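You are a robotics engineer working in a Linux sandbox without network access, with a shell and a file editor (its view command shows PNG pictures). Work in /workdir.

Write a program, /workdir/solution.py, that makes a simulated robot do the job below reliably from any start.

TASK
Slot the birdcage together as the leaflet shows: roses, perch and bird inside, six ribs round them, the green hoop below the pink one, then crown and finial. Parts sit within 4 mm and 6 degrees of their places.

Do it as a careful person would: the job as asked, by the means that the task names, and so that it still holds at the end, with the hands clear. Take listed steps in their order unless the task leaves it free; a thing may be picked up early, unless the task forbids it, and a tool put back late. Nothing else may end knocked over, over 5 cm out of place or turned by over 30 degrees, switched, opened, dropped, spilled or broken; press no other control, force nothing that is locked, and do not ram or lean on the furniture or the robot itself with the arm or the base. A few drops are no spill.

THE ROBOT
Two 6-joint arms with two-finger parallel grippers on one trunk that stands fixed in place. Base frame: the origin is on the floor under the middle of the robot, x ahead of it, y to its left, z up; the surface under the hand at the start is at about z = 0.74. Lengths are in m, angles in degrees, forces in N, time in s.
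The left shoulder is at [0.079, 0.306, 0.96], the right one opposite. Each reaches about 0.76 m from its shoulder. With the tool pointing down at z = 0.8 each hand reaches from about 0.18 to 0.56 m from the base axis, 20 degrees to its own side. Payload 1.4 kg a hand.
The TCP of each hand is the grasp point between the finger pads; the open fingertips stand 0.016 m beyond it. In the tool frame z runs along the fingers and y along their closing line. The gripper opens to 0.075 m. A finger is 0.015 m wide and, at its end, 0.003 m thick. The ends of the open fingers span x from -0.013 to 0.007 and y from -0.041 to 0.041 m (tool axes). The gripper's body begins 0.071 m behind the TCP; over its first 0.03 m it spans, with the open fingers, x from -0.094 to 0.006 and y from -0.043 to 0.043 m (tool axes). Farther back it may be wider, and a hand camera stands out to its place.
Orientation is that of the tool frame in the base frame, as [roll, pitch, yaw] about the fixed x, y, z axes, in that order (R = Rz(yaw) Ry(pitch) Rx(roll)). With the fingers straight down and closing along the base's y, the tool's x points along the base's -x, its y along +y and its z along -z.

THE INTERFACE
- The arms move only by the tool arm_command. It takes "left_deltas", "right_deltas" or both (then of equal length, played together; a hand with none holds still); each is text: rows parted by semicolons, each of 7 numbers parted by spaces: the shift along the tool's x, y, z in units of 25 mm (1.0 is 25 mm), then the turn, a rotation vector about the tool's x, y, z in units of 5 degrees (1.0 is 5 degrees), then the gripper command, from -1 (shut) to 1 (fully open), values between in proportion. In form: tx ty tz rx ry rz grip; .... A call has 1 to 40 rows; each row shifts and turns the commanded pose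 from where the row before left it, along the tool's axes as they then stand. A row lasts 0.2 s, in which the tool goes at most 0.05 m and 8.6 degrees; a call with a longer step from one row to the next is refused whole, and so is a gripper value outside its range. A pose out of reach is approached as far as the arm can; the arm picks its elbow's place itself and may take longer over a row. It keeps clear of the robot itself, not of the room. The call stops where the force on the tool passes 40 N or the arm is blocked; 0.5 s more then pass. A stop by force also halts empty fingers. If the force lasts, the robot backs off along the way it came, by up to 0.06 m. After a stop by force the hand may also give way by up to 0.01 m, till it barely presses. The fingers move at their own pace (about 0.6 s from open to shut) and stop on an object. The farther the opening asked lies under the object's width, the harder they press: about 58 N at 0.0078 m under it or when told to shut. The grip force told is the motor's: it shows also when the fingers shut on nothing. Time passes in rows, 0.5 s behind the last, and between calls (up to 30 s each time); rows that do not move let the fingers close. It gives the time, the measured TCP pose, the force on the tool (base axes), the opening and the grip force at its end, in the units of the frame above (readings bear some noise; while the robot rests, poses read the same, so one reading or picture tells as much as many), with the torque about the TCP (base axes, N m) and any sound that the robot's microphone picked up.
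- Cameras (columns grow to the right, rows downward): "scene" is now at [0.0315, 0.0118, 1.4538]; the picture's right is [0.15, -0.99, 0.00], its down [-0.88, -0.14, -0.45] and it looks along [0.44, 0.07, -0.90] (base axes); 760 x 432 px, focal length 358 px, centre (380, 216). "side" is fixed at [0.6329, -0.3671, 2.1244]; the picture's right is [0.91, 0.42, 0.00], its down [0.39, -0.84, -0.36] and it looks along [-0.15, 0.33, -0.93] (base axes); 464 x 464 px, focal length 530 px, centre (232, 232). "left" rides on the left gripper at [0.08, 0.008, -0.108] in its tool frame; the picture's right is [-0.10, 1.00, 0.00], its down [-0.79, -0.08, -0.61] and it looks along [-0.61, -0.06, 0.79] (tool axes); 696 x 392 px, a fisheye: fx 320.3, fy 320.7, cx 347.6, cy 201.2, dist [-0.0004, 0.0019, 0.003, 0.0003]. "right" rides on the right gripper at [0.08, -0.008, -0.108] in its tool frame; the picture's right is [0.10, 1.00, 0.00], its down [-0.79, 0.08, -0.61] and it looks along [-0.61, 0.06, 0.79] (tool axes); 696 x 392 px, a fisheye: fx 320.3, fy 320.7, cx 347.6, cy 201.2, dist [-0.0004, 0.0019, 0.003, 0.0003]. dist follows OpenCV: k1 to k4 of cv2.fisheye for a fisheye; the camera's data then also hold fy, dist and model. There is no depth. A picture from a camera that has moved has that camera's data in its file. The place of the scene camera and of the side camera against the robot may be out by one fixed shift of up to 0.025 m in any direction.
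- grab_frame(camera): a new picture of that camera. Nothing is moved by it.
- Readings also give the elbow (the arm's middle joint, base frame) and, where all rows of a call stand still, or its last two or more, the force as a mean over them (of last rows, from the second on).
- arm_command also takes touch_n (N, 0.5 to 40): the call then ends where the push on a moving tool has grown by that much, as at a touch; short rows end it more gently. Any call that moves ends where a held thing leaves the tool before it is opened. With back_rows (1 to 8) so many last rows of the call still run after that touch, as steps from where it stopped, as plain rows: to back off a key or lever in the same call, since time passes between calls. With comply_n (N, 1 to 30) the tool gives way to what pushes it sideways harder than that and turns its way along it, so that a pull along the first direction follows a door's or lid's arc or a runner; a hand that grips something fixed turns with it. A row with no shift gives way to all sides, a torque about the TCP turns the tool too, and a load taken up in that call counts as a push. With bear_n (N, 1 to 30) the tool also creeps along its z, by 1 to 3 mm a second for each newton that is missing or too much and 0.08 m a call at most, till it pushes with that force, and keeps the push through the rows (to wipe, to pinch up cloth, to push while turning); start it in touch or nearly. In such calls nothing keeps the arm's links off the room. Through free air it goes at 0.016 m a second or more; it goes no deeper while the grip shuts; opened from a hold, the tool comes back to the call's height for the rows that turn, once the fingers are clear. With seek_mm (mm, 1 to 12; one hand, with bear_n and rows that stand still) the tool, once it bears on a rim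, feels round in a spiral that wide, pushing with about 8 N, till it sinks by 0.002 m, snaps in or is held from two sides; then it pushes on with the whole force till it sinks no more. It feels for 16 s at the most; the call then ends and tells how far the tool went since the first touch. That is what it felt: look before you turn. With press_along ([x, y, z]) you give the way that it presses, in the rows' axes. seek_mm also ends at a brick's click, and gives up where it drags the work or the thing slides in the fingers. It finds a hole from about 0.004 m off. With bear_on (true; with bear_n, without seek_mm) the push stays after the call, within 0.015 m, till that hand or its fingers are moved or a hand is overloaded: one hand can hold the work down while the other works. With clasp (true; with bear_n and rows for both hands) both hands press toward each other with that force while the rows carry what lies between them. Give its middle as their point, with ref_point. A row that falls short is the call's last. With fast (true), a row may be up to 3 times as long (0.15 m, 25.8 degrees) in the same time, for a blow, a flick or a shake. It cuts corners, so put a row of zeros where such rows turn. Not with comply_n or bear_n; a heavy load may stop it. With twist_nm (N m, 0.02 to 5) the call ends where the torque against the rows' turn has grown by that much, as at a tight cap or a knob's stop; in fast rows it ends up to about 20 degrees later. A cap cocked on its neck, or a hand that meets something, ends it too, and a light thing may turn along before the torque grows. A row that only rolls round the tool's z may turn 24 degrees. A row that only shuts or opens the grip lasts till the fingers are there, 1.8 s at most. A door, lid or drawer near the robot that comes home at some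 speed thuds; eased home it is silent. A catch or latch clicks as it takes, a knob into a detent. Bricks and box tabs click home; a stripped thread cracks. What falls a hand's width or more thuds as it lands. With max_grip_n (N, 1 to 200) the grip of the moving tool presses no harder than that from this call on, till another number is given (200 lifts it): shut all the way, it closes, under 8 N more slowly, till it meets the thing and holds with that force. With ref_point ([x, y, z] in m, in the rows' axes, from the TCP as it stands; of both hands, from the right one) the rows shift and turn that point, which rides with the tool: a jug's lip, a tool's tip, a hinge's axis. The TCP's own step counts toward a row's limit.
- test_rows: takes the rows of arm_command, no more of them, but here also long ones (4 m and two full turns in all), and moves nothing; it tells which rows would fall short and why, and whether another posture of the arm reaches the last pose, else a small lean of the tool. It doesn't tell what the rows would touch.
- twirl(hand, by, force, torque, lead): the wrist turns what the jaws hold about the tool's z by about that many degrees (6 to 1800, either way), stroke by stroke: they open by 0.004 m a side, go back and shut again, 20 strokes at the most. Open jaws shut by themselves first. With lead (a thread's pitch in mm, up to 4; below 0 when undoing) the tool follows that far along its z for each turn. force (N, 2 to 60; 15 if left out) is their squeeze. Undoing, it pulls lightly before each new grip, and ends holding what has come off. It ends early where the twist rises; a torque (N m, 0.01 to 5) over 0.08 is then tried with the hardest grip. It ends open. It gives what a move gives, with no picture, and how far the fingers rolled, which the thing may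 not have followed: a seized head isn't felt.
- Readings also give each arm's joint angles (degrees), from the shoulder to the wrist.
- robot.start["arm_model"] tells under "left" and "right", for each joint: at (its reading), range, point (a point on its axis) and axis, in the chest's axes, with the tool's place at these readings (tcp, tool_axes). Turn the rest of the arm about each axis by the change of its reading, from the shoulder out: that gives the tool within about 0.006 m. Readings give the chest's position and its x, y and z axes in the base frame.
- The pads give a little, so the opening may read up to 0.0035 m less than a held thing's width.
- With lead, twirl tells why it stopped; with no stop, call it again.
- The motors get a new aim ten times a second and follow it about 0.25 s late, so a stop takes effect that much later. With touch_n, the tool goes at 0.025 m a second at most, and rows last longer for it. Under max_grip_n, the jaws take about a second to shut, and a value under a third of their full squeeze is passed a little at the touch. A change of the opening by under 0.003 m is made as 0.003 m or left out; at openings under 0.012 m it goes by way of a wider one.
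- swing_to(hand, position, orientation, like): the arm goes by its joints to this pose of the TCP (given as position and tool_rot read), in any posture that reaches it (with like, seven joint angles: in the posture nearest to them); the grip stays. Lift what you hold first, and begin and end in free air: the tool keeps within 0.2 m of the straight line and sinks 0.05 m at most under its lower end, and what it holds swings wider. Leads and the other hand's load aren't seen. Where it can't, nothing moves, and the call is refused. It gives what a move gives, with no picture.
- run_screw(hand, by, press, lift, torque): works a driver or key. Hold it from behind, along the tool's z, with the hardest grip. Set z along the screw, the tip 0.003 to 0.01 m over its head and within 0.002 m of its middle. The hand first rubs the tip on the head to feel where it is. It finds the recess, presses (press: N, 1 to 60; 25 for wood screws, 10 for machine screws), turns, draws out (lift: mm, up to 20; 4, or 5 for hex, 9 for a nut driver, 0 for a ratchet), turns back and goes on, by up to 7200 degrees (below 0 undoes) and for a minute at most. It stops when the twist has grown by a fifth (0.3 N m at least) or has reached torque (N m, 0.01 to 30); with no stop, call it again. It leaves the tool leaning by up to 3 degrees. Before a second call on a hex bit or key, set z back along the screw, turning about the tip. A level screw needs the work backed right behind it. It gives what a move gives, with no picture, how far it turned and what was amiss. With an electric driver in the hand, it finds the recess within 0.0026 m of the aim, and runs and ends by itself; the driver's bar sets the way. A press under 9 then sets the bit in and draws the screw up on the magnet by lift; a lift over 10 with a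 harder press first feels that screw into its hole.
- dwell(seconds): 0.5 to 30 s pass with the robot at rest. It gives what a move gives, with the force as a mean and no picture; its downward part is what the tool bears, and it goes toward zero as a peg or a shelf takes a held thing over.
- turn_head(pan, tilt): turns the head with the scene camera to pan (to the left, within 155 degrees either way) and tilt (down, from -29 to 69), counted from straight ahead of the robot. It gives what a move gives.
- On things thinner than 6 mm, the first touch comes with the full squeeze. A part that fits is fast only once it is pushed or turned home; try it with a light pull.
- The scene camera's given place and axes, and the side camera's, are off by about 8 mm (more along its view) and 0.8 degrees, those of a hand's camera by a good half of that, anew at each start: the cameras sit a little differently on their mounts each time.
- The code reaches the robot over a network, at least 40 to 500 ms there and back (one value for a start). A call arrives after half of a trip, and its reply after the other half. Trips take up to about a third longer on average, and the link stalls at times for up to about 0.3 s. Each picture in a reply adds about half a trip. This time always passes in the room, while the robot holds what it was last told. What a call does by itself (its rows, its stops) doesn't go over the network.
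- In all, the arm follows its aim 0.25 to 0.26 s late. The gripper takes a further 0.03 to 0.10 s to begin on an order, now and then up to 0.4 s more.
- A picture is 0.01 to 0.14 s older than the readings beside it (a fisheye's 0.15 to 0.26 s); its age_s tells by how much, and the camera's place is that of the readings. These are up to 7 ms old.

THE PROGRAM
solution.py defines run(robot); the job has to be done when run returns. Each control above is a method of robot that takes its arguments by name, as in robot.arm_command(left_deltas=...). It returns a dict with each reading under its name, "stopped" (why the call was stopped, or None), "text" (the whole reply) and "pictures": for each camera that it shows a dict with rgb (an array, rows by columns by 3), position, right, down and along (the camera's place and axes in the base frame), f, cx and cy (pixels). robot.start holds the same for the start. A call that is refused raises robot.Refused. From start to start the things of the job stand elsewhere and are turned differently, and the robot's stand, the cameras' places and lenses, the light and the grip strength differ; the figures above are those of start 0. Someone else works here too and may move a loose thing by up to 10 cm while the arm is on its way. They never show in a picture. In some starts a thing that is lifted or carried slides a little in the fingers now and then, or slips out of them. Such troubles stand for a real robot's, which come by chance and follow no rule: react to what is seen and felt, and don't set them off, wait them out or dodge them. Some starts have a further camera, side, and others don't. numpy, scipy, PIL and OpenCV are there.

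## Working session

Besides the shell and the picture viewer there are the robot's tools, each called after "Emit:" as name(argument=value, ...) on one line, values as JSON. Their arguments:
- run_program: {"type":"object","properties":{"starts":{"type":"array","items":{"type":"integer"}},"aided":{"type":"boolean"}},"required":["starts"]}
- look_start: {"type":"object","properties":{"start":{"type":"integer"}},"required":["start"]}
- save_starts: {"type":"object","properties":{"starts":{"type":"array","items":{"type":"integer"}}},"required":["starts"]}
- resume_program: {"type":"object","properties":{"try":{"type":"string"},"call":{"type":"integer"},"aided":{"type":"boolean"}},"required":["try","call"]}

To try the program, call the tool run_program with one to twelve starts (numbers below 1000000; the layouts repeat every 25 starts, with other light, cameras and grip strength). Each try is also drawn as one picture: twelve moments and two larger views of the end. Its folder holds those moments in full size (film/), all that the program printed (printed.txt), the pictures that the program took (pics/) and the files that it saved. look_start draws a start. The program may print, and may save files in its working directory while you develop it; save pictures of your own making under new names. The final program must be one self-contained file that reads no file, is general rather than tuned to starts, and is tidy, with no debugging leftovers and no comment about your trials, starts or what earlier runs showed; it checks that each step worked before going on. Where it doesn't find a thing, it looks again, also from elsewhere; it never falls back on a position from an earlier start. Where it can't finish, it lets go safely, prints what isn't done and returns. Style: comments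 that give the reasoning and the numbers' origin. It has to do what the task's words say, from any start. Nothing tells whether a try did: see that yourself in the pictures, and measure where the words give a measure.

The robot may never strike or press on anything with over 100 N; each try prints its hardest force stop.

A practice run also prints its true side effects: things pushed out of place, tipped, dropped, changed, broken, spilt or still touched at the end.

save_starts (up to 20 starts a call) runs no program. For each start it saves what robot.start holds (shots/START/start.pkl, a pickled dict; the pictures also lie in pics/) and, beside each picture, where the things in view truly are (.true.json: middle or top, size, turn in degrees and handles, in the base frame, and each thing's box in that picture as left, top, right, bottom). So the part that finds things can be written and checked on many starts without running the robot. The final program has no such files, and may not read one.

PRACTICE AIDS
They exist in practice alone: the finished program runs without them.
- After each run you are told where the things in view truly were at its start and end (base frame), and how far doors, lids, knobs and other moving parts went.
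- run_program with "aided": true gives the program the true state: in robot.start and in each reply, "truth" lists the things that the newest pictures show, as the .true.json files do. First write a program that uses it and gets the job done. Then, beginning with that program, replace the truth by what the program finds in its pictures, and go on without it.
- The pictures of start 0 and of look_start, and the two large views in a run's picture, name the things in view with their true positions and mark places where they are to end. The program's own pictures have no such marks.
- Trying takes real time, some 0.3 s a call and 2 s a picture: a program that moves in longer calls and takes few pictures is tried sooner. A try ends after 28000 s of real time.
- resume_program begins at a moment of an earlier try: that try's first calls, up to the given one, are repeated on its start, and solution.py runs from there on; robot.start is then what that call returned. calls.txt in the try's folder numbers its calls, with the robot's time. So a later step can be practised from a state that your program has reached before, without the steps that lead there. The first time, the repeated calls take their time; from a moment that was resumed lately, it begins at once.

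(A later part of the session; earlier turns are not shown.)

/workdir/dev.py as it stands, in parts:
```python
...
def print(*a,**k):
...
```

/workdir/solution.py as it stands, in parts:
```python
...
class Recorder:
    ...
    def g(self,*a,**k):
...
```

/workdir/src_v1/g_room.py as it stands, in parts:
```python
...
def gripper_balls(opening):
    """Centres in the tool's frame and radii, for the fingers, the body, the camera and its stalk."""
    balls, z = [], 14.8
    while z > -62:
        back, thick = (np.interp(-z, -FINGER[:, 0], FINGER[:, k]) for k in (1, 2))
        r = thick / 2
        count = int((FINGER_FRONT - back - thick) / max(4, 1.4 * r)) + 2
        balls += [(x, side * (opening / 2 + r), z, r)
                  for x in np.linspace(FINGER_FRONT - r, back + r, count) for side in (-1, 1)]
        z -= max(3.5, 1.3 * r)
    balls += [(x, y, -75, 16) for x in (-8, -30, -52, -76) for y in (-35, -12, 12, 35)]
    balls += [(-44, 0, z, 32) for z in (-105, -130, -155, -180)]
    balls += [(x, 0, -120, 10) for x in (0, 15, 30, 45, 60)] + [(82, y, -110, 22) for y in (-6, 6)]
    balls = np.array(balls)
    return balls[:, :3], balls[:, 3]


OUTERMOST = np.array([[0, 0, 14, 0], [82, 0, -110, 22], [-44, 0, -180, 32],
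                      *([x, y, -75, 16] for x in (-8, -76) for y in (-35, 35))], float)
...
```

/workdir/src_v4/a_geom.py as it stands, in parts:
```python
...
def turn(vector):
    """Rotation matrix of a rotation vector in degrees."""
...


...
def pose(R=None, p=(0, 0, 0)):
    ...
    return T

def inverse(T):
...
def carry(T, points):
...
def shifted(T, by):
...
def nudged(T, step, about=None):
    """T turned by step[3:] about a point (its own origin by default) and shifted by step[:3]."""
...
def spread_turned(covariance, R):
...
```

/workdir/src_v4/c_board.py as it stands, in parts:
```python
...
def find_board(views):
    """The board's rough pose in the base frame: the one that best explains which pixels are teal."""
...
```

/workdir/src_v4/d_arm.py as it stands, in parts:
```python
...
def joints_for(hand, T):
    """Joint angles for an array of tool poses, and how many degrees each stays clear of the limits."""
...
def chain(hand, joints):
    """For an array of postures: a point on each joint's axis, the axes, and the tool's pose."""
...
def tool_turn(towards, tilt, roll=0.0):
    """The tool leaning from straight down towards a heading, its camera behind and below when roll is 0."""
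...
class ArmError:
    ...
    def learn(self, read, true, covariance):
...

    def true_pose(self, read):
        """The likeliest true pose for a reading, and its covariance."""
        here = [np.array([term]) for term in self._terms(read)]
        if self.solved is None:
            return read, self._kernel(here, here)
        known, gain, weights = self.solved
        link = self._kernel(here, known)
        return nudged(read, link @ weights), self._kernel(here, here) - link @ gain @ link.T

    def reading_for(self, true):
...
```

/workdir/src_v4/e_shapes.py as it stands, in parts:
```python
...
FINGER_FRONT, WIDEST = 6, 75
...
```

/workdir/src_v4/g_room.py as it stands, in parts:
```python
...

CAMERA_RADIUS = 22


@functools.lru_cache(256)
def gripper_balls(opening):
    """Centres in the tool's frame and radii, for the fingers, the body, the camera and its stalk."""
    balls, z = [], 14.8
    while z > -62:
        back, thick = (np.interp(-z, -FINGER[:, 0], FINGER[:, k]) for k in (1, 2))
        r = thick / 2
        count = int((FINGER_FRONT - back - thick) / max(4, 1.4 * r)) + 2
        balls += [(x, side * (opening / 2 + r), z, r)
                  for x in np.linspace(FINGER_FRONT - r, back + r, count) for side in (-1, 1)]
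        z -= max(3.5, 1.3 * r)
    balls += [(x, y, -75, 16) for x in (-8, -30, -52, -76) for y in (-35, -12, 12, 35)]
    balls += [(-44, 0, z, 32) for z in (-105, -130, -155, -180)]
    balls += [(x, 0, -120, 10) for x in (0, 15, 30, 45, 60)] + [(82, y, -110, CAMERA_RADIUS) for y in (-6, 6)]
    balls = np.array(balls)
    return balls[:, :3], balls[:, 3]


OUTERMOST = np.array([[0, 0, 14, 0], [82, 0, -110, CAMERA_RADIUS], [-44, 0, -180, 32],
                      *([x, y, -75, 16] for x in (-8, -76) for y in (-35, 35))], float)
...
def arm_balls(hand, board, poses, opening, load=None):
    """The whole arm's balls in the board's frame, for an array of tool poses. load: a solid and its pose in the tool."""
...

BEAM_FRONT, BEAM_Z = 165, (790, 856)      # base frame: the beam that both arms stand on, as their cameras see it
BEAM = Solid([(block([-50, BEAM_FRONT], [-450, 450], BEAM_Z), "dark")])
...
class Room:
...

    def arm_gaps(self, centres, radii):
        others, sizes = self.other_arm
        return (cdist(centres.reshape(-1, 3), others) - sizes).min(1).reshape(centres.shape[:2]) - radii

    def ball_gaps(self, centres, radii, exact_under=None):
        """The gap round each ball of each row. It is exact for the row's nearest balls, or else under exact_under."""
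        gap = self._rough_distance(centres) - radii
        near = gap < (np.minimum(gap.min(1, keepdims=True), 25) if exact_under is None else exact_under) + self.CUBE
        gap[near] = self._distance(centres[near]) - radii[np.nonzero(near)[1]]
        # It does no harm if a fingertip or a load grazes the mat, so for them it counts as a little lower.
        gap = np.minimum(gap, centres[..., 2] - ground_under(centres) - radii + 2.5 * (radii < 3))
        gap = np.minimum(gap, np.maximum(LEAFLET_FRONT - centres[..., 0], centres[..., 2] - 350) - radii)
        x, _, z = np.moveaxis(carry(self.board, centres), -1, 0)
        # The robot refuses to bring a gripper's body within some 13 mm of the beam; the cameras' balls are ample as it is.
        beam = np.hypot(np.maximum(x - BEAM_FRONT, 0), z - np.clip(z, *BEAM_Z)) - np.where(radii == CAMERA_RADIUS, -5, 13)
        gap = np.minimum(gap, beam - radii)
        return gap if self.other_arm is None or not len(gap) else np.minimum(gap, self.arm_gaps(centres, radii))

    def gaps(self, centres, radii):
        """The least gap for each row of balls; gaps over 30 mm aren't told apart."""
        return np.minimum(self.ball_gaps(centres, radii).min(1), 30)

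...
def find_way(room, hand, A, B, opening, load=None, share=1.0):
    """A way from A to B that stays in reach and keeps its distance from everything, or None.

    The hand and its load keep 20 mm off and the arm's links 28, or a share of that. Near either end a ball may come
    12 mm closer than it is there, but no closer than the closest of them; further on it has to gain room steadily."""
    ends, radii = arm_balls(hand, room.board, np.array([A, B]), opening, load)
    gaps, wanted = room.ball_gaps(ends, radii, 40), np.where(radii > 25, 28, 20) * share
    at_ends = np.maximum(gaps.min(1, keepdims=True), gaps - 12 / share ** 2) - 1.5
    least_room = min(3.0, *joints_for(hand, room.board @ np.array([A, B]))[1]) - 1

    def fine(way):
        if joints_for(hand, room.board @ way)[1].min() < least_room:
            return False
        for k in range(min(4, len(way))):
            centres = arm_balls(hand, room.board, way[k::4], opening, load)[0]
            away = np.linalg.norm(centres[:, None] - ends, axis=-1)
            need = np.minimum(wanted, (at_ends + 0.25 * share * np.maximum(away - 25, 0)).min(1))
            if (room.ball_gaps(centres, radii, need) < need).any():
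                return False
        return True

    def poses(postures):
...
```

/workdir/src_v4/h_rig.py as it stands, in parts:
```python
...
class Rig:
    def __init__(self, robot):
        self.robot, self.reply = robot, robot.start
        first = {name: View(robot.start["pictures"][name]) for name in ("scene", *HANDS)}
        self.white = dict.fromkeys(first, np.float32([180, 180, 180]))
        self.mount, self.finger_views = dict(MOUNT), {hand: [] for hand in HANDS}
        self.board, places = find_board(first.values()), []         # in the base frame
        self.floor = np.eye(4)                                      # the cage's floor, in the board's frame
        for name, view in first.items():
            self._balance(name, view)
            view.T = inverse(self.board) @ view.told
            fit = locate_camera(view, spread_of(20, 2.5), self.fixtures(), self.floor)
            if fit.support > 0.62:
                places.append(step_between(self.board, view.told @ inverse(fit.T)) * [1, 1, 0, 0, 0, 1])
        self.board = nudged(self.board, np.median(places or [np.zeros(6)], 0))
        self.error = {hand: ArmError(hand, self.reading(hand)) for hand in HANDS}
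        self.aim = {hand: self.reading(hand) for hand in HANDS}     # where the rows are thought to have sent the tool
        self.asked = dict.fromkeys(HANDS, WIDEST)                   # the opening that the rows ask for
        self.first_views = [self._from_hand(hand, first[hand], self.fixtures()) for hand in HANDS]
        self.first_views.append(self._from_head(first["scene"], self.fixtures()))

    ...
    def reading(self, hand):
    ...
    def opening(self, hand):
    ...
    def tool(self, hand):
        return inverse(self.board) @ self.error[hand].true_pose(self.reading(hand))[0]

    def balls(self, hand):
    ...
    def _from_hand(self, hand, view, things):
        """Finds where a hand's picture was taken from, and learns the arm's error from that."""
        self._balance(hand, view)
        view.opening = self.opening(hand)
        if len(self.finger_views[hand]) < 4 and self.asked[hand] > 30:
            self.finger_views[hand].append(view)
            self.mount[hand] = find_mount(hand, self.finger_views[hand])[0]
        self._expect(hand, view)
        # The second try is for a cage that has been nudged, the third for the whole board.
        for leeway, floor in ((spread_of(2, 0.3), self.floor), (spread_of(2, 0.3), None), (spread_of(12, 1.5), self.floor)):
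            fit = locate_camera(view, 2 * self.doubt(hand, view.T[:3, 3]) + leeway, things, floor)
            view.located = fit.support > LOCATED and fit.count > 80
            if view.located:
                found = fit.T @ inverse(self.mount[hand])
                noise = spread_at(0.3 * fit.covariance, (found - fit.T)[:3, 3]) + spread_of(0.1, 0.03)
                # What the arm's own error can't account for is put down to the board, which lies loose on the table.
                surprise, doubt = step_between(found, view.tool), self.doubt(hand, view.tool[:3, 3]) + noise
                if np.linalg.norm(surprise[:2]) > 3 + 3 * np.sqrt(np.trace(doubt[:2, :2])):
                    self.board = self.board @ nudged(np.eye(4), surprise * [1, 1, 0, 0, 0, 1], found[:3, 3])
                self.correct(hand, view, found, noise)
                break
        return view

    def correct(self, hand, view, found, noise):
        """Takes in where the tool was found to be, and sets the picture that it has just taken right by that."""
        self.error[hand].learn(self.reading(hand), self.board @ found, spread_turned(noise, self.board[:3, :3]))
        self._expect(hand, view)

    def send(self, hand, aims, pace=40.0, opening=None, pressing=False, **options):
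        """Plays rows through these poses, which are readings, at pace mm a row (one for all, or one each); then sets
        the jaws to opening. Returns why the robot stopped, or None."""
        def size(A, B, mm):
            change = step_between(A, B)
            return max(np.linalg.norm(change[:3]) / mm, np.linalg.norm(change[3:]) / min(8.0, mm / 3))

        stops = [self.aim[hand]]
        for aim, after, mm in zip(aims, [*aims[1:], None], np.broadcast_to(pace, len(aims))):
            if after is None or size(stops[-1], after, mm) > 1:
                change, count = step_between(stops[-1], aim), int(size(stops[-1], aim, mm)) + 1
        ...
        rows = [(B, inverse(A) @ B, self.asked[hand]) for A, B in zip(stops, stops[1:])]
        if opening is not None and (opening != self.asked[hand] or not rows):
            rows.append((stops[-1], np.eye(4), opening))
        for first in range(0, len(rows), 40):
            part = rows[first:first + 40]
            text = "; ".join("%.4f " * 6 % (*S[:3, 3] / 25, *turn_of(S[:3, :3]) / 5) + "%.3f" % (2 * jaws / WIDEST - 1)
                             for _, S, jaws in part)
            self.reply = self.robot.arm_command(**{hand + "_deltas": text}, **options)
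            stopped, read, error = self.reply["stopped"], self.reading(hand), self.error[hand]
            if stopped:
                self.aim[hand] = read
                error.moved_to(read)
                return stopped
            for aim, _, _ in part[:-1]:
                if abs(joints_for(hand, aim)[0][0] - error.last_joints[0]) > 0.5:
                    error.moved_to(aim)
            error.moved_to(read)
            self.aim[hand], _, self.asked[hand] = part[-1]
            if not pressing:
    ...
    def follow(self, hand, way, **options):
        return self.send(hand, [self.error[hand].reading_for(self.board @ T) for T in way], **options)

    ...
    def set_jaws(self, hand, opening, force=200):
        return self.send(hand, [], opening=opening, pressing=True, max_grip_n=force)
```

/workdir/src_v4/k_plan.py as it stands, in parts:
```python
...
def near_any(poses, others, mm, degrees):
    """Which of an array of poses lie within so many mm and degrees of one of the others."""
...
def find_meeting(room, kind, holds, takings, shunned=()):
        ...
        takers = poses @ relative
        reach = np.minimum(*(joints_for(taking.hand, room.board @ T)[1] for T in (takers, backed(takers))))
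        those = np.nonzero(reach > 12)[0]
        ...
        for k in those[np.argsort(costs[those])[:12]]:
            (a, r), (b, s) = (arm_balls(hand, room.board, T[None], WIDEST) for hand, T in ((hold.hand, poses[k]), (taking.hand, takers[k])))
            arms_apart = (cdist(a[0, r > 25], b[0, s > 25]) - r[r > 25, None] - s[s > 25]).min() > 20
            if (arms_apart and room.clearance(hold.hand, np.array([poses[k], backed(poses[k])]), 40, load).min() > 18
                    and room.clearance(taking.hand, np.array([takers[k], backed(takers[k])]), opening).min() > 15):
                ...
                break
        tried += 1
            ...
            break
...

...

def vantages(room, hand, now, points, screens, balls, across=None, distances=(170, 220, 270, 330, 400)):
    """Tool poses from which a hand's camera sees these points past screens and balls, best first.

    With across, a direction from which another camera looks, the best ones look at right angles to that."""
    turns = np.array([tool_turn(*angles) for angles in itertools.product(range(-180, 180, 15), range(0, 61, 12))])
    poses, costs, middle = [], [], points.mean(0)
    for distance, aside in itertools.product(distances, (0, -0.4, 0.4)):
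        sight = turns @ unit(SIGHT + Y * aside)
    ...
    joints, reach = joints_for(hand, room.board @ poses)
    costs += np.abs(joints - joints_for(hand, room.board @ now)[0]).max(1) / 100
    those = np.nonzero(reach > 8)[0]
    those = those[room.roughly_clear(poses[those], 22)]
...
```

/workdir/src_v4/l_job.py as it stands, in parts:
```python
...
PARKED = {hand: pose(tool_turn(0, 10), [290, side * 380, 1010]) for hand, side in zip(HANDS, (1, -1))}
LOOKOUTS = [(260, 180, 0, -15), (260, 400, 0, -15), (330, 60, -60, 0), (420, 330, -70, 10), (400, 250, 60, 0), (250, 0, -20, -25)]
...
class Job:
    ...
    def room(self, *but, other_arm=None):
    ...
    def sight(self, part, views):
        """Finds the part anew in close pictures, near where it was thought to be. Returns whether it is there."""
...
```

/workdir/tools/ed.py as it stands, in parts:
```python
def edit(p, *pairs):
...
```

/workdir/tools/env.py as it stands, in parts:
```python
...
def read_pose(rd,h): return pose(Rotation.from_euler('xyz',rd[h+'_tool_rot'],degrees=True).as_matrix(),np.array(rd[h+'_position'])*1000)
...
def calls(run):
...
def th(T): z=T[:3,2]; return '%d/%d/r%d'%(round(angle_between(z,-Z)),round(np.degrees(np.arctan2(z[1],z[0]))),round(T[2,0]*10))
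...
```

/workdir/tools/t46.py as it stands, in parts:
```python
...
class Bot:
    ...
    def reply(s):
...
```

```bash
cd /workdir && sed -n 975,1072p runs/017_start31/log.txt | cut -c1-165
```

```text
 4973      #610 arm r 19  F [-1. -0.  1.] w 14.6/58N 
 4986      #611 arm l 20  F [-1.  1. -1.] w 32.5/0N 
 4988      #612 shot 258 r [ 1.1 -0.1  0.3  0.  -0.2 -0.2] 
 4992      #613 shot 259 l [-0.4  0.   0.8 -0.1  0.3  0. ] 
 4993    =measure sup 0.84 dP [-0.5  0.7 -0.2 -1.  -0.7 -0.2] [-47.8 -65.6 140.6] tilt 58.5 yaw 110.3 axis -118
 5002      #614 arm l 8 {'touch_n': 10} F [ 1. -0.  1.] w 32.5/0N 
 5005      #615 arm l 1 {'max_grip_n': 200} F [-1. -1.  1.] w 14.6/58N 
 5008      #616 arm r 1 {'max_grip_n': 200} F [-0. -1.  0.] w 32.5/0N 
 5011      #617 arm r 4  F [ 0.  2. -1.] w 32.5/0N 
 5013      #618 shot 260 l [-0.3 -0.3 -0.4  0.  -0.  -0.1] 
 5017      #619 shot 261 r [-0.2  0.5 -0.4  0.   0.1  0.1] 
 5017    =measure sup 0.83 dP [-0.6  0.5  1.6 -0.7  0.4 -0.1] [-47.3 -65.3 141.1] tilt 59.1 yaw 111.5 axis -118
 5033      #620 arm r 15  F [-1.  0. -1.] w 32.5/0N 
 5033   pass_on  [state 620] t=1221
 5033   insert l w15 @[91, -1, 3] 60/-1/r-9 open 33 c1.2
 5048      #621 arm l 17  F [ 1. -1.  0.] w 14.6/58N 
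 5061      #622 arm r 13  F [-1. -0. -1.] w 32.5/0N 
 5061    =watch True 36/90/r-6 [ -8. -96. 254.]
 5063      #623 shot 262 l [ 0.1  1.  -0.8  0.2  0.   0.1] 
 5067      #624 shot 263 r [-0.3 -0.7  0.3 -0.1 -0.   0. ] 
 5068    =measure sup 0.92 dP [-0.1 -0.1  0.1  0.3 -0.1 -0. ] tip [-0.6  2. ] h 88.6 lean [ 0.5  0.6 -0.5]
 5080      #625 arm l 8 {'touch_n': 15.0} F [-1.  1.  0.] w 14.6/58N 
 5083      #626 arm l 1  F [-0.  0.  1.] w 14.6/58N 
 5085      #627 arm l 1  F [ 0. -1. -0.] w 14.6/58N 
 5087      #628 shot 264 l [-0.8 -0.9 -0.6 -0.  -0.  -0.1] 
 5090      #629 shot 265 r [ 0.1  0.  -0.  -0.   0.  -0. ] 
 5090    =measure sup 0.89 dP [ 0.3  0.6 -0.4 -0.3 -0.   0.1] tip [-0.8  0. ] h 25.8 lean [ 0.2 -0.1  0.2]
 5091   push 25.82
 5106      #630 arm l 13  F [ 0. -2. -1.] w 14.6/58N 
 5109      #631 arm l 3  F [0. 1. 0.] w 14.6/59N 
 5111      #632 shot 266 l [ 0.1 -0.3  0.8 -0.  -0.1  0. ] 
 5115      #633 shot 267 r [ 0.1  0.   0.  -0.  -0.   0. ] 
 5115    =measure sup 0.89 dP [ 0.   0.1  0.   0.   0.  -0.1] tip [-1.3  0.7] h 11.6 lean [ 0.3 -0.   0.1]
 5128      #634 arm l 6 {'touch_n': 20} F [-1.  1.  1.] w 14.6/58N 
 5131      #635 shot 268 l [-0.5 -0.3  0.2  0.   0.  -0.1] 
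 5135      #636 shot 269 r [ 0. -0. -0.  0.  0. -0.] 
 5136    =measure sup 0.88 dP [ 0.1 -0.  -0.2  0.2 -0.1  0.1] tip [-0.6 -0. ] h 0.2 lean [-0.1 -0.4  0. ]
 5155      #637 arm l 1 {'max_grip_n': 200} F [-0. -0.  1.] w 32.5/0N 
 5158      #638 arm l 4  F [-0.  0. -1.] w 32.5/0N 
 5160      #639 shot 270 l [ 0.1  0.6 -0.9  0.   0.   0.1] 
 5163      #640 shot 271 r [ 0. -0. -0.  0.  0.  0.] 
 5164    =refit pink hoop sup 0.90 n 435 off  [ -0.7  -0.1 113.2] tilt 0.3 yaw 180.0
 5164    =verify pink hoop off [0.7 0.3]
 5164 FILL 13 crown t=1256
 5164   fetch  [state 640] t=1256
 5164   pick crown at [-218.  -242.8    0. ] tilt 0.0 yaw 0.0: r w55 @[0, 0, 10] 30/180/r5 open 73 c3.0
 5180      #641 arm r 20  F [-1.  1.  1.] w 72.5/0N 
 5182      #642 shot 272 r [ 2.2  1.  -0.6  0.2 -0.2  0.1] 
 5183    =sight True [-218.7 -242.7    0. ] tilt 0.0 yaw 0.0
 5187      #643 arm r 1  F [ 0.  0. -1.] w 72.5/0N 
 5194      #644 arm r 8 {'touch_n': 10} F [-1. -1. -1.] w 72.5/0N 
 5200      #645 arm r 1 {'max_grip_n': 7} F [ 0.  0. -1.] w 54.5/5N 
 5208      #646 arm r 1 {'max_grip_n': 200} F [0. 0. 0.] w 53.5/56N 
 5218      #647 arm r 4  F [ 0. -1. -1.] w 53.5/58N 
 5220      #648 shot 273 r [ 0.5 -0.6 -0.3 -0.1 -0.  -0.2] 
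 5220    =measure sup 1.00 dP [-0.4  0.4  1.6 -1.5 -1.3 -1.1] [-217.4 -242.1   27.9] tilt 2.0 yaw 0.1
 5220   pass_on  [state 648] t=1274
 5221   insert r w55 @[1, 0, 12] 31/-27/r5 open 73 c3.4
 5237      #649 arm l 16  F [0. 0. 0.] w 32.5/0N 
 5263      #650 arm r 31  F [0. 0. 0.] w 53.5/58N 
 5277      #651 arm l 16  F [-2.  0. -0.] w 32.5/0N 
 5277    =watch True 60/-75/r-9 [ 54.  85. 250.]
 5280      #652 shot 274 r [-0.4 -0.5 -1.  -0.1  0.1 -0.2] 
 5287      #653 shot 275 l [ 0.8  1.2  0.5  0.  -0.   0.2] 
 5289    =measure sup 0.75 dP [ -0.8  -0.5  -0.8   4.5 -11.2   1.2] tip [-1.6 -0.9] h 21.9 lean [9.8 8. ]
 5312      #654 arm r 10 {'touch_n': 15.0} F [-1. -2.  0.] w 53.5/58N 
 5316      #655 arm r 1  F [ 1.  0. -1.] w 53.5/57N 
 5319      #656 arm r 1  F [2. 2. 0.] w 53.5/58N 
 5322      #657 shot 276 r [-0.4  0.3 -0.6 -0.1  0.1  0.1] 
 5327      #658 shot 277 l [-0.1  0.2  0.  -0.   0.  -0. ] 
 5329    =measure sup 0.64 dP [ 0.2  0.2  0.6 -1.4  3.7 -2.2] tip [-0.2 -0.1] h 12.8 lean [-4.1 -1.7]
 5349      #659 arm r 4 {'touch_n': 15.0} F [ 2.  3. -0.] w 53.5/58N 
 5353      #660 arm r 1  F [0. 1. 0.] w 53.5/58N 
 5357      #661 arm r 1  F [-0.  0. -1.] w 53.5/58N 
 5360      #662 shot 278 r [-0.5  0.9  0.1 -0.  -0.   0.1] 
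 5365      #663 shot 279 l [-0.1  0.2  0.  -0.   0.  -0. ] 
 5366    =measure sup 0.65 dP [ 0.1 -0.2 -0.3  1.4 -1.3  1.2] tip [-0.7  1.4] h 13.5 lean [2.4 0. ]
 5366   push 13.48
 5386      #664 arm r 11  F [-1. -1.  0.] w 53.5/58N 
 5394      #665 arm r 3  F [-0.  1.  2.] w 53.5/57N 
 5399      #666 shot 280 r [ 0.2 -0.4  0.6 -0.  -0.1 -0.1] 
 5409      #667 shot 281 l [ 0.   0.1 -0.  -0.   0.   0. ] 
 5409    =measure sup 0.66 dP [ 0.   0.   0.2  0.1  1.7 -0.7] tip [2.6 0.1] h -0.1 lean [ 0.9 -1.9]
 5440      #668 arm r 2  F [0. 2. 2.] w 53.5/57N 
 5444      #669 shot 282 r [ 0.2 -0.2 -0.3 -0.   0.  -0. ] 
 5454      #670 shot 283 l [ 0.   0.1 -0.  -0.   0.   0. ] 
 5454    =measure sup 0.61 dP [ 0.   0.  -0.   0.1  0.1 -0.3] tip [ 1.1 -0.6] h -0.3 lean [ 0.5 -2. ]
 5484      #671 arm r 1 {'max_grip_n': 200} F [-1.  1.  0.] w 73.5/0N 
 5489      #672 arm r 4  F [ 1.  2. -0.] w 73.5/0N 
 5492      #673 shot 284 r [-0.   0.2 -0.8 -0.1  0.   0. ] 
 5496      #674 shot 285 l [ 0.  0. -0. -0. -0.  0.] 
 5497    =refit crown sup 0.91 n 243 off  [  0.6  -0.6 180.3] tilt 1.3 yaw 152.1
 5497    =verify crown off [0.7 1.3]
 5512      #675 arm l 16  F [2. 0. 1.] w 32.5/0N 
 5527      #676 arm r 20  F [ 2. -0.  2.] w 73.5/0N 
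 5527 PRINT Not in place: finial
```

```bash
cd /workdir && export OMP_NUM_THREADS=1 OPENBLAS_NUM_THREADS=1; sed -n 855,872p runs/017_start31/log.txt | cut -c1-120; sed -n 899,918p runs/017_start31/log.txt | grep -E "shot"; sed -n 940,960p runs/017_start31/log.txt | grep shot; cat tools/t49.py
```

```text
 4482      #550 arm r 3  F [0. 0. 1.] w 14.4/57N 
 4484      #551 shot 234 r [ 1.  -0.7  0.4  0.  -0.1 -0.2] 
 4488      #552 shot 235 l [ 0.1  0.1  0.1 -0.   0.   0. ] 
 4489    =measure sup 0.89 dP [-0.2  0.1  0.4 -0.1  0.1 -0. ] tip [1.8 0.8] h 39.0 lean [0.  0.3 0.4]
 4523      #553 arm r 15 {'touch_n': 20} F [-1. -0.  3.] w 14.4/58N 
 4527      #554 shot 236 r [-0.5  0.5 -0.1  0.   0.   0.1] 
 4534      #555 shot 237 l [ 0. -0.  0.  0.  0.  0.] 
 4534    =measure sup 0.84 dP [ 0.1  0.2 -0.2 -0.2 -0.  -0.1] tip [1.9 0.5] h 0.4 lean [ 0.  -0.5  0.1]
 4561      #556 arm r 2  F [0. 1. 2.] w 14.4/58N 
 4564      #557 shot 238 r [ 0.5 -0.5 -0.  -0.  -0.  -0.1] 
 4569      #558 shot 239 l [0. 0. 0. 0. 0. 0.] 
 4570    =measure sup 0.83 dP [-0.1 -0.3  0.1  0.   0.   0. ] tip [1.1 0. ] h 0.5 lean [ 0.2 -0.5  0.1]
 4589      #559 arm r 1 {'max_grip_n': 200} F [-1. -0. -1.] w 32.3/0N 
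 4591      #560 arm r 4  F [ 1. -0. -1.] w 32.3/0N 
 4593      #561 shot 240 r [-0.2  0.  -0.7 -0.1  0.1  0.1] 
 4596      #562 shot 241 l [ 0.1  0.   0.   0.  -0.   0. ] 
 4597    =refit green hoop sup 0.88 n 326 off  [ 1.   0.2 59.9] tilt 0.0 yaw -179.7
 4597    =verify green hoop off [1.  0.3]
 4764      #580 shot 247 l [-0.3 -2.7  1.  -0.2  0.3 -0.3] 
 4774      #582 shot 248 r [-1.3 -0.1  0.5 -0.1 -0.   0.1] 
 4882      #598 shot 254 l [-0.1 -0.6 -0.1 -0.   0.1 -0.1] 
 4892      #600 shot 255 r [-0.6  0.8  0.2 -0.   0.   0.1] 
# close crops with the held/any part outlined. usage: t49.py RUN kind half n n n ...   (suffix r = raw)
exec(open('/workdir/tools/env.py').read())
run_,kind,half=sys.argv[1],sys.argv[2].replace('_',' '),float(sys.argv[3]); ims=[]
for a in sys.argv[4:]:
    v=shot(run_,int(a.rstrip('r'))); h=v.d['hold']
    i=h[1] if h and v.parts[h[1]][0]==kind else min((i for i,p in enumerate(v.parts) if p[0]==kind and p[1] is not None),key=lambda i:np.linalg.norm((v.parts[i][1]-v.T)[:3,3]))
    T=v.parts[i][1]
    if h and h[1]==i: T=v.d['screens'][HANDS.index(h[0])][1]@h[2]
    im=overlay(v,[] if a.endswith('r') else [(SOLIDS[kind],T)],carry(T,SOLIDS[kind].middle),half,S=380)
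    cv2.putText(im,a+v.hand[0],(4,16),0,.55,(0,255,0),2); ims.append(im)
montage(ims,min(4,len(ims)))
```

```bash
cd /workdir && export OMP_NUM_THREADS=1 OPENBLAS_NUM_THREADS=1; python tools/t49.py 17s31 green_hoop 125 240 241 247 248 254 255 263 271
```

```text
(no output)
```

View /workdir/v/a.png

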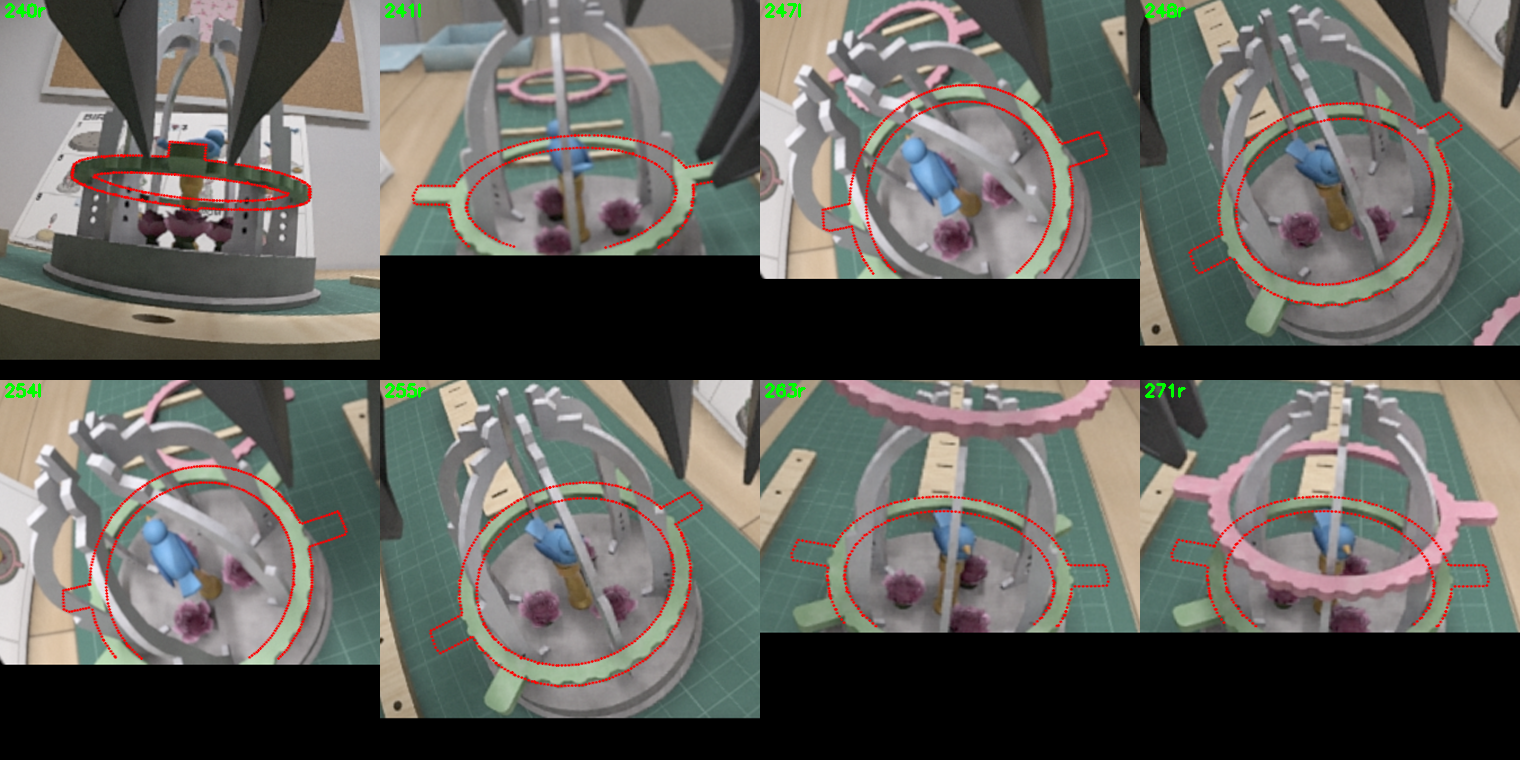

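```bash
cd /workdir && export OMP_NUM_THREADS=1 OPENBLAS_NUM_THREADS=1; cat > /tmp/e1.py <<'E'
exec(open('/workdir/tools/ed.py').read())
edit('src/d_arm.py',
('''    def true_pose(self, read):''','''    def mean_shift(self):
        return np.mean([sight[4][:3] for sight in self.sights] or [np.zeros(3)], 0)

    def true_pose(self, read):'''))
edit('src/g_room.py',
('''CAMERA_RADIUS = 22


''',''''''),
("[(82, y, -110, CAMERA_RADIUS) for y in (-6, 6)]","[(82, y, -110, 22) for y in (-6, 6)]"),
("[82, 0, -110, CAMERA_RADIUS]","[82, 0, -110, 22]"),
('''BEAM_FRONT, BEAM_Z = 165''','''def gaps_to_arm(centres, radii, other_arm):
    """The gap from each ball of each row to another arm's balls.

    The robot refuses to bring two arms' links, which are the balls over 35 mm, within some 30 mm of each other."""
    others, sizes = other_arm
    links, their_links = radii > 35, sizes > 35
    apart = (cdist(centres.reshape(-1, 3), others) - sizes).reshape(*centres.shape[:2], -1)
    return np.minimum(apart[..., their_links].min(-1) - 30 * links, apart[..., ~their_links].min(-1) - 8 * links) - radii


BEAM_FRONT, BEAM_Z = 165'''),
(('''    def arm_gaps(self''','''    def ball_gaps('''),''),
(('''        # The robot refuses to bring a gripper's body''','''    def gaps(self'''),
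'''        # The robot refuses to bring a gripper within some 13 mm of the beam.
        gap = np.minimum(gap, np.hypot(np.maximum(x - BEAM_FRONT, 0), z - np.clip(z, *BEAM_Z)) - 13 - radii)
        return gap if self.other_arm is None or not len(gap) else np.minimum(gap, gaps_to_arm(centres, radii, self.other_arm))

'''),
('''    def fine(way):
        if joints_for(hand, room.board @ way)[1].min() < least_room:
            return False
''','''    def fine(way):
        x, _, z = carry(room.board, way[:, :3, 3]).T
        if joints_for(hand, room.board @ way)[1].min() < least_room or x.min() < least_x or z.max() > most_z:
            return False
'''),
('''room.board @ np.array([A, B]))[1]) - 1
''','''room.board @ np.array([A, B]))[1]) - 1
    # The hand stays over the table, away from the robot's trunk and head.
    x, _, z = carry(room.board, [A[:3, 3], B[:3, 3]]).T
    least_x, most_z = min(200, *x - 30), max(1200, *z + 30)
'''))
edit('src/h_rig.py',
('''        self.board, places = find_board(first.values()), []         # in the base frame
''','''        self.board, places = find_board(first.values()), []         # in the base frame
'''),
('''        self.board = nudged(self.board, np.median(places or [np.zeros(6)], 0))
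''','''        self.board = nudged(self.board, np.median(places or [np.zeros(6)], 0))
        self.anchor = self.board                                    # the board's pose that the arms' errors count from
        self.blocked = False                                        # whether a move has fallen short lately
'''),
('''        return inverse(self.board) @ self.error[hand].true_pose''','''        return inverse(self.anchor) @ self.error[hand].true_pose'''),
('''self.board = self.board @ nudged(np.eye(4), surprise''','''self.anchor = self.anchor @ nudged(np.eye(4), surprise'''),
('''        self.error[hand].learn(self.reading(hand), self.board @ found, spread_turned(noise, self.board[:3, :3]))
''','''        self.error[hand].learn(self.reading(hand), self.anchor @ found, spread_turned(noise, self.board[:3, :3]))
        # The robot's limits go by its readings, so plans need the board where the readings of both arms put it.
        self.board = shifted(self.anchor, -np.mean([error.mean_shift() for error in self.error.values()], 0))
'''),
('''the jaws to opening. Returns why the robot stopped, or None."""''','''the jaws to opening. Returns why the robot stopped or fell short, or None."""'''),
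('''            stopped, read, error = self.reply["stopped"], self.reading(hand), self.error[hand]
            if stopped:
''','''            # A row that is out of reach ends the call, but isn't told as a stop.
            short = next((why for key, why in self.reply.items() if "out of reach" in key), None)
            stopped, read, error = self.reply["stopped"] or short, self.reading(hand), self.error[hand]
            self.blocked |= bool(short)
            if stopped:
'''),
('''reading_for(self.board @ T) for T in way]''','''reading_for(self.anchor @ T) for T in way]'''),
('''        return self.send(hand, [], opening=opening, pressing=True, max_grip_n=force)''','''        self.asked[hand] = opening
        self.send(hand, [], opening=opening, pressing=True, max_grip_n=force)'''))
edit('src/k_plan.py',
('''            (a, r), (b, s) = (arm_balls(hand, room.board, T[None], WIDEST) for hand, T in ((hold.hand, poses[k]), (taking.hand, takers[k])))
            arms_apart = (cdist(a[0, r > 25], b[0, s > 25]) - r[r > 25, None] - s[s > 25]).min() > 20
''','''            (a, r), (b, s) = (arm_balls(hand, room.board, T[None], WIDEST) for hand, T in ((hold.hand, poses[k]), (taking.hand, takers[k])))
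            arms_apart = gaps_to_arm(a[:, r > 20], r[r > 20], (b[0, s > 20], s[s > 20])).min() > 10
'''),
('''def vantages(room, hand, now, points, screens, balls, across=None, distances=(170, 220, 270, 330, 400)):''',
 '''def vantages(room, hand, now, points, screens, balls, across, shunned):'''),
('''    With across, a direction from which another camera looks, the best ones look at right angles to that."""''',
 '''    With across, a direction from which another camera looks, the best ones look at right angles to that.
    shunned are tool poses to keep away from."""'''),
("itertools.product(distances, (0, -0.4, 0.4))","itertools.product((170, 220, 270, 330, 400), (0, -0.4, 0.4))"),
('''joints_for(hand, room.board @ now)[0]).max(1) / 100
''','''joints_for(hand, room.board @ now)[0]).max(1) / 100 + near_any(poses, shunned, 60, 20)
'''))
E
python /tmp/e1.py && grep -n "self.board" src/h_rig.py | cut -c1-150
```

```text
15:        self.board, places = find_board(first.values()), []         # in the base frame
19:            view.T = inverse(self.board) @ view.told
22:                places.append(step_between(self.board, view.told @ inverse(fit.T)) * [1, 1, 0, 0, 0, 1])
23:        self.board = nudged(self.board, np.median(places or [np.zeros(6)], 0))
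24:        self.anchor = self.board                                    # the board's pose that the arms' errors count from
49:        centres, radii = arm_balls(hand, self.board, self.tool(hand)[None], self.opening(hand))
64:        view.screens.append((BEAM, inverse(self.board)))
71:        view.T = inverse(self.board) @ view.told
83:        covariance = spread_turned(self.error[hand].true_pose(self.reading(hand))[1], self.board[:3, :3].T)
111:        self.error[hand].learn(self.reading(hand), self.anchor @ found, spread_turned(noise, self.board[:3, :3]))
113:        self.board = shifted(self.anchor, -np.mean([error.mean_shift() for error in self.error.values()], 0))
164:        return self.send(hand, [shifted(self.aim[hand], self.board[:3, :3] @ by) for by in offsets], pace=pace, **options)
168:        return self.send(hand, [shifted(self.reading(hand), self.board[:3, :3] @ by)], pace=5)
```

```bash
cd /workdir && export OMP_NUM_THREADS=1 OPENBLAS_NUM_THREADS=1; cat > /tmp/a.py <<'E'
exec(open('/workdir/tools/env.py').read())
keys=collections.Counter()
for d in sorted(glob.glob('/workdir/runs/01[4567]_start*')):
    run=str(int(d.split('/')[-1][:3]))+'s'+d.split('start')[1]
    for name,k,r in calls(run):
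        if name=='arm_command': keys.update(r.keys()); keys.update(['STOP '+''.join(c for c in (r['stopped'] or '') if not c.isdigit())[:110]])
for k,n in keys.items(): print(n,k)
print('park',joints_for('left',PARKED['left']))
for x,y,tw,tl in LOOKOUTS:
    print((x,y,tw,tl),[round(float(joints_for('left',pose(tool_turn(tw,tl),[x,y,z]))[1])) for z in (990,960,930,900)])
E
python /tmp/a.py; grep -hE "search|NOT LOC" runs/017_start*/log.txt | awk '{$1=""; print}' | sort | uniq -c | sort -rn | head -8
```

```text
5672 stopped
5672 clock
5672 left_position
5672 left_tool_rot
5672 left_wrist_force
5672 left_ft_torque
5672 left_grip_width
5672 left_grip_force
5672 left_joint angles
5672 left_elbow
5672 right_position
5672 right_tool_rot
5672 right_wrist_force
5672 right_ft_torque
5672 right_grip_width
5672 right_grip_force
5672 right_joint angles
5672 right_elbow
2488 left joints allow a turn about the tool's z of
5672 chest position
5672 chest axes
5672 head pan, tilt
110 truth
5645 STOP 
3184 right joints allow a turn about the tool's z of
771 left_mean force
771 right_mean force
3 stopped in row 8 (right hand)
10 STOP stopped in row  (right hand): the force on the tool changed by as much as was asked; the commanded pose now li
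5 stopped in row 6 (right hand)
3 stopped in row 5 (right hand)
464 stops so far
2 stopped in row 3 (right hand)
1 STOP stopped in row  (right hand): the force on the tool passed its limit at  N (the readings are from after the st
1 the left forearm leant on something, up to 50 N
135 hardest press of base, trunk or arm so far
1 stopped in row 32 (left hand)
2 STOP stopped in row  (left hand): the arm was blocked (forearm on something outside); the commanded pose is now the
1 the left forearm leant on something, up to 33 N
1 the left forearm leant on something, up to 39 N
1 stopped in row 19 (left hand)
1 the left forearm leant on something, up to 12 N
1 the left forearm leant on something, up to 5 N
136 right hand out of reach, approached as far as the arm can
62 left hand out of reach, approached as far as the arm can
1 stopped in row 9 (left hand)
4 STOP stopped in row  (left hand): the force on the tool changed by as much as was asked; the commanded pose now lie
1 stopped in row 17 (right hand)
1 stopped in row 21 (right hand)
1 stopped in row 16 (left hand)
1 stopped in row 6 (left hand)
1 stopped in row 19 (right hand)
1 stopped in row 4 (right hand)
6 STOP stopped in row  (right hand): the held thing left the tool; the commanded pose is now the measured one
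1 stopped in row 8 (left hand)
1 stopped in row 1 (left hand)
1 STOP stopped in row  (left hand): the force on the tool passed its limit at  N (the readings are from after the sto
1 STOP stopped in row  (right hand): the force on the tool changed by as much as was asked (hand on the other arm); t
1 stopped in row 3 (left hand)
2 STOP stopped in row  (left hand): the held thing left the tool; the commanded pose is now the measured one
1 stopped in row 4 (left hand)
1 the right upper arm leant on something, up to 9 N
1 stopped in row 11 (right hand)
1 heard
park (array([ 18.12,  -5.49, 102.05,  73.92,  -3.1 ,  17.86]), np.float64(14.07532988959845))
(260, 180, 0, -15) [-1, 6, 13, 19]
(260, 400, 0, -15) [0, 6, 13, 20]
(330, 60, -60, 0) [2, 9, 16, 22]
(420, 330, -70, 10) [9, 16, 22, 29]
(400, 250, 60, 0) [7, 14, 20, 27]
(250, 0, -20, -25) [-28, -18, -11, -4]
     13  =search lost []
      8  search None
      2  search rib
      2  search pink hoop
      2  search green hoop
      2  =search lost ['rib']
      1  search finial
      1  #537 shot 228 r NOT LOCATED
```

```bash
cd /workdir && export OMP_NUM_THREADS=1 OPENBLAS_NUM_THREADS=1; cat > /tmp/a.py <<'E'
exec(open('/workdir/tools/env.py').read())
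for d in sorted(glob.glob('/workdir/runs/01[4567]_start*')):
    run=str(int(d.split('/')[-1][:3]))+'s'+d.split('start')[1]
    for n,(name,k,r) in enumerate(calls(run),1):
        if name=='arm_command':
            h='left' if 'left_deltas' in k else 'right'
            ks=[x for x in r if 'leant' in x or x=='heard']
            if ks or 'blocked' in (r['stopped'] or '') or 'limit' in (r['stopped'] or '') or 'other arm' in (r['stopped'] or ''):
                T=read_pose(r,h); q=joints_for(h,T)[0]; P=chain(h,q)[0]
                print(run,n,h,ks,[r[x] for x in ks][:1],(r['stopped'] or '')[:90],T[:3,3].round(),th(T),'elbow',P[2].round(),'wrist',P[3].round())
E
python /tmp/a.py | cut -c1-330
```

```text
15s36 197 right [] [] stopped in row 3 (right hand): the force on the tool passed its limit at 44 N (the reading [430.  17. 826.] 80/45/r-10 elbow [ 214. -177. 1156.] wrist [ 262. -138.  911.]
15s36 479 left ['the left forearm leant on something, up to 50 N'] [''] stopped in row 32 (left hand): the arm was blocked (forearm on something outside); the com [334. 185. 935.] 61/-101/r8 elbow [ 214.  320. 1187.] wrist [ 421.  347. 1045.]
15s36 480 left ['the left forearm leant on something, up to 33 N'] ['']  [ 296.  378. 1010.] 11/-5/r-2 elbow [  56.  299. 1223.] wrist [ 294.  377. 1255.]
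15s36 482 left ['the left forearm leant on something, up to 39 N'] [''] stopped in row 19 (left hand): the arm was blocked (forearm on something outside); the com [302. 174. 894.] 69/-96/r9 elbow [ 224.  327. 1180.] wrist [366. 350. 973.]
15s36 483 left ['the left forearm leant on something, up to 12 N'] ['']  [ 296.  377. 1008.] 10/-6/r-2 elbow [  61.  300. 1223.] wrist [ 300.  376. 1252.]
15s36 488 left ['the left forearm leant on something, up to 5 N'] ['']  [ 298.  377. 1010.] 11/-6/r-2 elbow [  61.  300. 1223.] wrist [ 299.  377. 1255.]
16s25 497 left [] [] stopped in row 1 (left hand): the force on the tool passed its limit at 40 N (the readings [443.  64. 950.] 38/-21/r-6 elbow [ 135.  248. 1214.] wrist [ 338.  107. 1166.]
16s25 626 right [] [] stopped in row 6 (right hand): the force on the tool changed by as much as was asked (hand [ 385. -195.  834.] 55/98/r8 elbow [ 269. -329. 1142.] wrist [ 448. -354.  965.]
17s31 226 left ['the right upper arm leant on something, up to 9 N'] ['']  [321. -94. 903.] 81/-78/r1 elbow [ 158.  171. 1183.] wrist [200. 116. 940.]
17s46 289 left ['heard'] ['thud, thud']  [ -66. -317. 1208.] 113/-124/r-4 elbow [  38.  147. 1187.] wrist [   2.  -96. 1130.]
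```

```bash
cd /workdir && export OMP_NUM_THREADS=1 OPENBLAS_NUM_THREADS=1; grep -n -B14 -A8 "#226 " runs/017_start31/log.txt | cut -c1-170; cat > /tmp/a.py <<'E'
exec(open('/workdir/tools/env.py').read())
C=calls('17s31'); last=[r for n,k,r in C[:225] if n=='arm_command'][-1]; name,k,r=C[225]
T=read_pose(last,'left'); R=read_pose(r,'right'); print('right',R[:3,3].round(),th(R),r['right_joint angles'],r['right_elbow'],chain('right',joints_for('right',R)[0])[0].round())
b,rb=arm_balls('right',np.eye(4),R[None],30)
for x in np.array([x.split() for x in k['left_deltas'].split(';')],float):
    T=T@pose(turn(x[3:6]*5),x[:3]*25); a,ra=arm_balls('left',np.eye(4),T[None],30); g=cdist(a[0],b[0])-ra[:,None]-rb; i,j=np.unravel_index(g.argmin(),g.shape)
    print(T[:3,3].round(),th(T),'%.0f'%g.min(),ra[i].round(),rb[j].round(),j-len(rb),'upper arm gap %.0f'%g[:,-10:-7].min())
E
python /tmp/a.py
```

```text
347- 1517   pick rib at [-13.9 329.3  20.2] tilt 0.2 yaw -179.9: l w4 @[-32, 0, 151] 15/1/r-3 open 22.0 c3.0
348- 1529      #217 arm l 18  F [ 0. -0. -1.] w 21.1/0N 
349- 1531      #218 shot 84 l [ 0.2 -0.6  0.7 -0.3  0.1 -0.3] 
350- 1532    =sight True [-14.4 329.6  20.3] tilt 0.2 yaw 179.8
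351- 1534      #219 arm l 1  F [ 1. -0.  0.] w 21.1/0N 
352- 1538      #220 arm l 8 {'touch_n': 10} F [-0. -1.  0.] w 21.1/0N 
353- 1540      #221 arm l 1  F [ 0. -0.  1.] w 21.1/0N 
354- 1545      #222 arm l 1 {'max_grip_n': 200} F [ 0. -0.  0.] w 3.4/58N 
355- 1556      #223 arm l 4  F [-0. -0. -0.] w 3.4/57N 
356- 1558      #224 shot 85 l [-0.1  0.4 -0.6 -0.   0.1  0.1] 
357- 1558    =measure sup 0.98 dP [ 1.9 -0.4 -1.5  0.2  0.7  0.2] [-17.8 329.8  49.3] tilt 0.9 yaw 179.6
358- 1558   pass_on  [state 224] t=426
359- 1559   hand_over giver 75/-78/r0 [-93. -57. 124.] taker r w14 @[1, -9, 73] 4/27/r0 open 32 c6.7 c11.2
360- 1649      #225 arm l 40  F [-1.  1. -1.] w 3.4/58N 
361: 1689      #226 arm l 38  F [-1. -0.  1.] w 3.4/58N 
362- 1713      #227 arm r 22  F [ 2.  1. -0.] w 32.2/0N 
363- 1716      #228 shot 86 l [-0.4 -0.2  0.3 -0.1  0.1 -0. ] 
364- 1720      #229 shot 87 r [ 0.3  0.3  1.   0.  -0.   0. ] 
365- 1726    =measure sup 0.72 dP [-227.9    0.8  -94.5    0.7 -103.6   -2.5] [-239.  -131.3  110.7] tilt 89.9 yaw -76.6 axis 13
366- 1726   pass_on  [state 229] t=464
367- 1726   hand_over giver 75/-78/r0 [-148.  -58.  174.] taker r w14 @[1, -1, 73] 22/146/r2 open 32 c4.7 c11.0
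368- 1760      #230 arm l 7  F [ 0. -0. -2.] w 3.4/58N 
369- 1777      #231 arm r 16  F [2. 0. 0.] w 32.2/0N 
right [437. -93. 898.] 4/11/r-1 [25.2, 41.1, 0.0, 67.0, 67.8, 91.1, 42.3] [0.2349, -0.217, 1.1591] [[  60. -300.  960.]
 [  78. -291.  960.]
 [ 235. -218. 1159.]
 [ 463. -110. 1140.]
 [ 467. -108. 1066.]
 [ 467. -108. 1066.]]
[ 129.  -60. 1367.] 116/-122/r4 187 16.0 52.0 -8 upper arm gap 187
[ 122.  -87. 1339.] 115/-122/r3 155 16.0 52.0 -8 upper arm gap 155
[ 117. -100. 1324.] 114/-123/r3 135 22.0 48.0 -7 upper arm gap 141
[ 110. -112. 1308.] 114/-123/r3 116 22.0 48.0 -7 upper arm gap 120
[ 103. -124. 1293.] 113/-124/r2 97 22.0 48.0 -7 upper arm gap 99
[  94. -135. 1277.] 112/-124/r2 80 22.0 52.0 -8 upper arm gap 80
[  85. -145. 1260.] 111/-125/r2 62 22.0 52.0 -8 upper arm gap 62
[  75. -155. 1244.] 110/-125/r2 46 22.0 52.0 -8 upper arm gap 46
[  64. -163. 1227.] 109/-126/r1 34 22.0 52.0 -8 upper arm gap 34
[  52. -171. 1209.] 108/-126/r1 27 22.0 52.0 -8 upper arm gap 27
[  39. -177. 1192.] 107/-127/r1 27 22.0 52.0 -8 upper arm gap 27
[  27. -183. 1174.] 106/-127/r1 31 22.0 52.0 -8 upper arm gap 31
[  13. -187. 1157.] 104/-128/r0 29 22.0 48.0 -9 upper arm gap 29
[  -1. -191. 1139.] 103/-129/r0 29 22.0 48.0 -9 upper arm gap 29
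[ -15. -193. 1121.] 101/-130/r0 35 22.0 48.0 -9 upper arm gap 35
[ -29. -194. 1103.] 100/-131/r0 39 22.0 48.0 -10 upper arm gap 39
[ -44. -194. 1085.] 98/-132/r-1 39 22.0 48.0 -10 upper arm gap 39
[ -39. -199. 1060.] 96/-130/r-1 36 22.0 48.0 -10 upper arm gap 36
[ -20. -204. 1052.] 95/-127/r-1 31 22.0 48.0 -10 upper arm gap 31
[  -1. -209. 1045.] 94/-124/r-1 30 22.0 48.0 -10 upper arm gap 30
[  19. -212. 1038.] 93/-121/r-1 33 22.0 48.0 -10 upper arm gap 33
[  39. -215. 1030.] 92/-118/r-1 39 22.0 48.0 -10 upper arm gap 39
[  59. -217. 1022.] 91/-115/r-1 37 2.0 48.0 -10 upper arm gap 37
[  80. -217. 1015.] 90/-112/r-1 18 1.0 48.0 -10 upper arm gap 18
[ 100. -217. 1007.] 89/-109/r-1 2 1.0 48.0 -10 upper arm gap 2
[ 120. -216.  999.] 88/-106/r-1 -6 1.0 48.0 -10 upper arm gap -6
[ 141. -214.  991.] 87/-103/r-1 -3 1.0 48.0 -10 upper arm gap -3
[ 161. -210.  983.] 86/-100/r-1 7 1.0 48.0 -10 upper arm gap 7
[ 181. -206.  975.] 85/-97/r-1 23 1.0 48.0 -10 upper arm gap 23
[ 201. -201.  967.] 83/-95/r-1 23 22.0 22.0 -12 upper arm gap 41
[ 220. -195.  959.] 82/-92/r-1 11 22.0 22.0 -12 upper arm gap 57
[ 240. -188.  951.] 81/-89/r-1 4 22.0 22.0 -12 upper arm gap 67
[ 259. -180.  942.] 80/-86/r-1 3 22.0 22.0 -12 upper arm gap 76
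[ 286. -158.  936.] 79/-82/r-1 8 22.0 22.0 -11 upper arm gap 100
[ 301. -133.  939.] 80/-81/r0 21 22.0 22.0 -11 upper arm gap 126
[ 313. -107.  943.] 80/-79/r0 23 9.0 22.0 -12 upper arm gap 147
[318. -95. 915.] 81/-78/r1 41 9.0 22.0 -12 upper arm gap 173
[318. -95. 905.] 81/-78/r1 47 16.0 22.0 -11 upper arm gap 178
```

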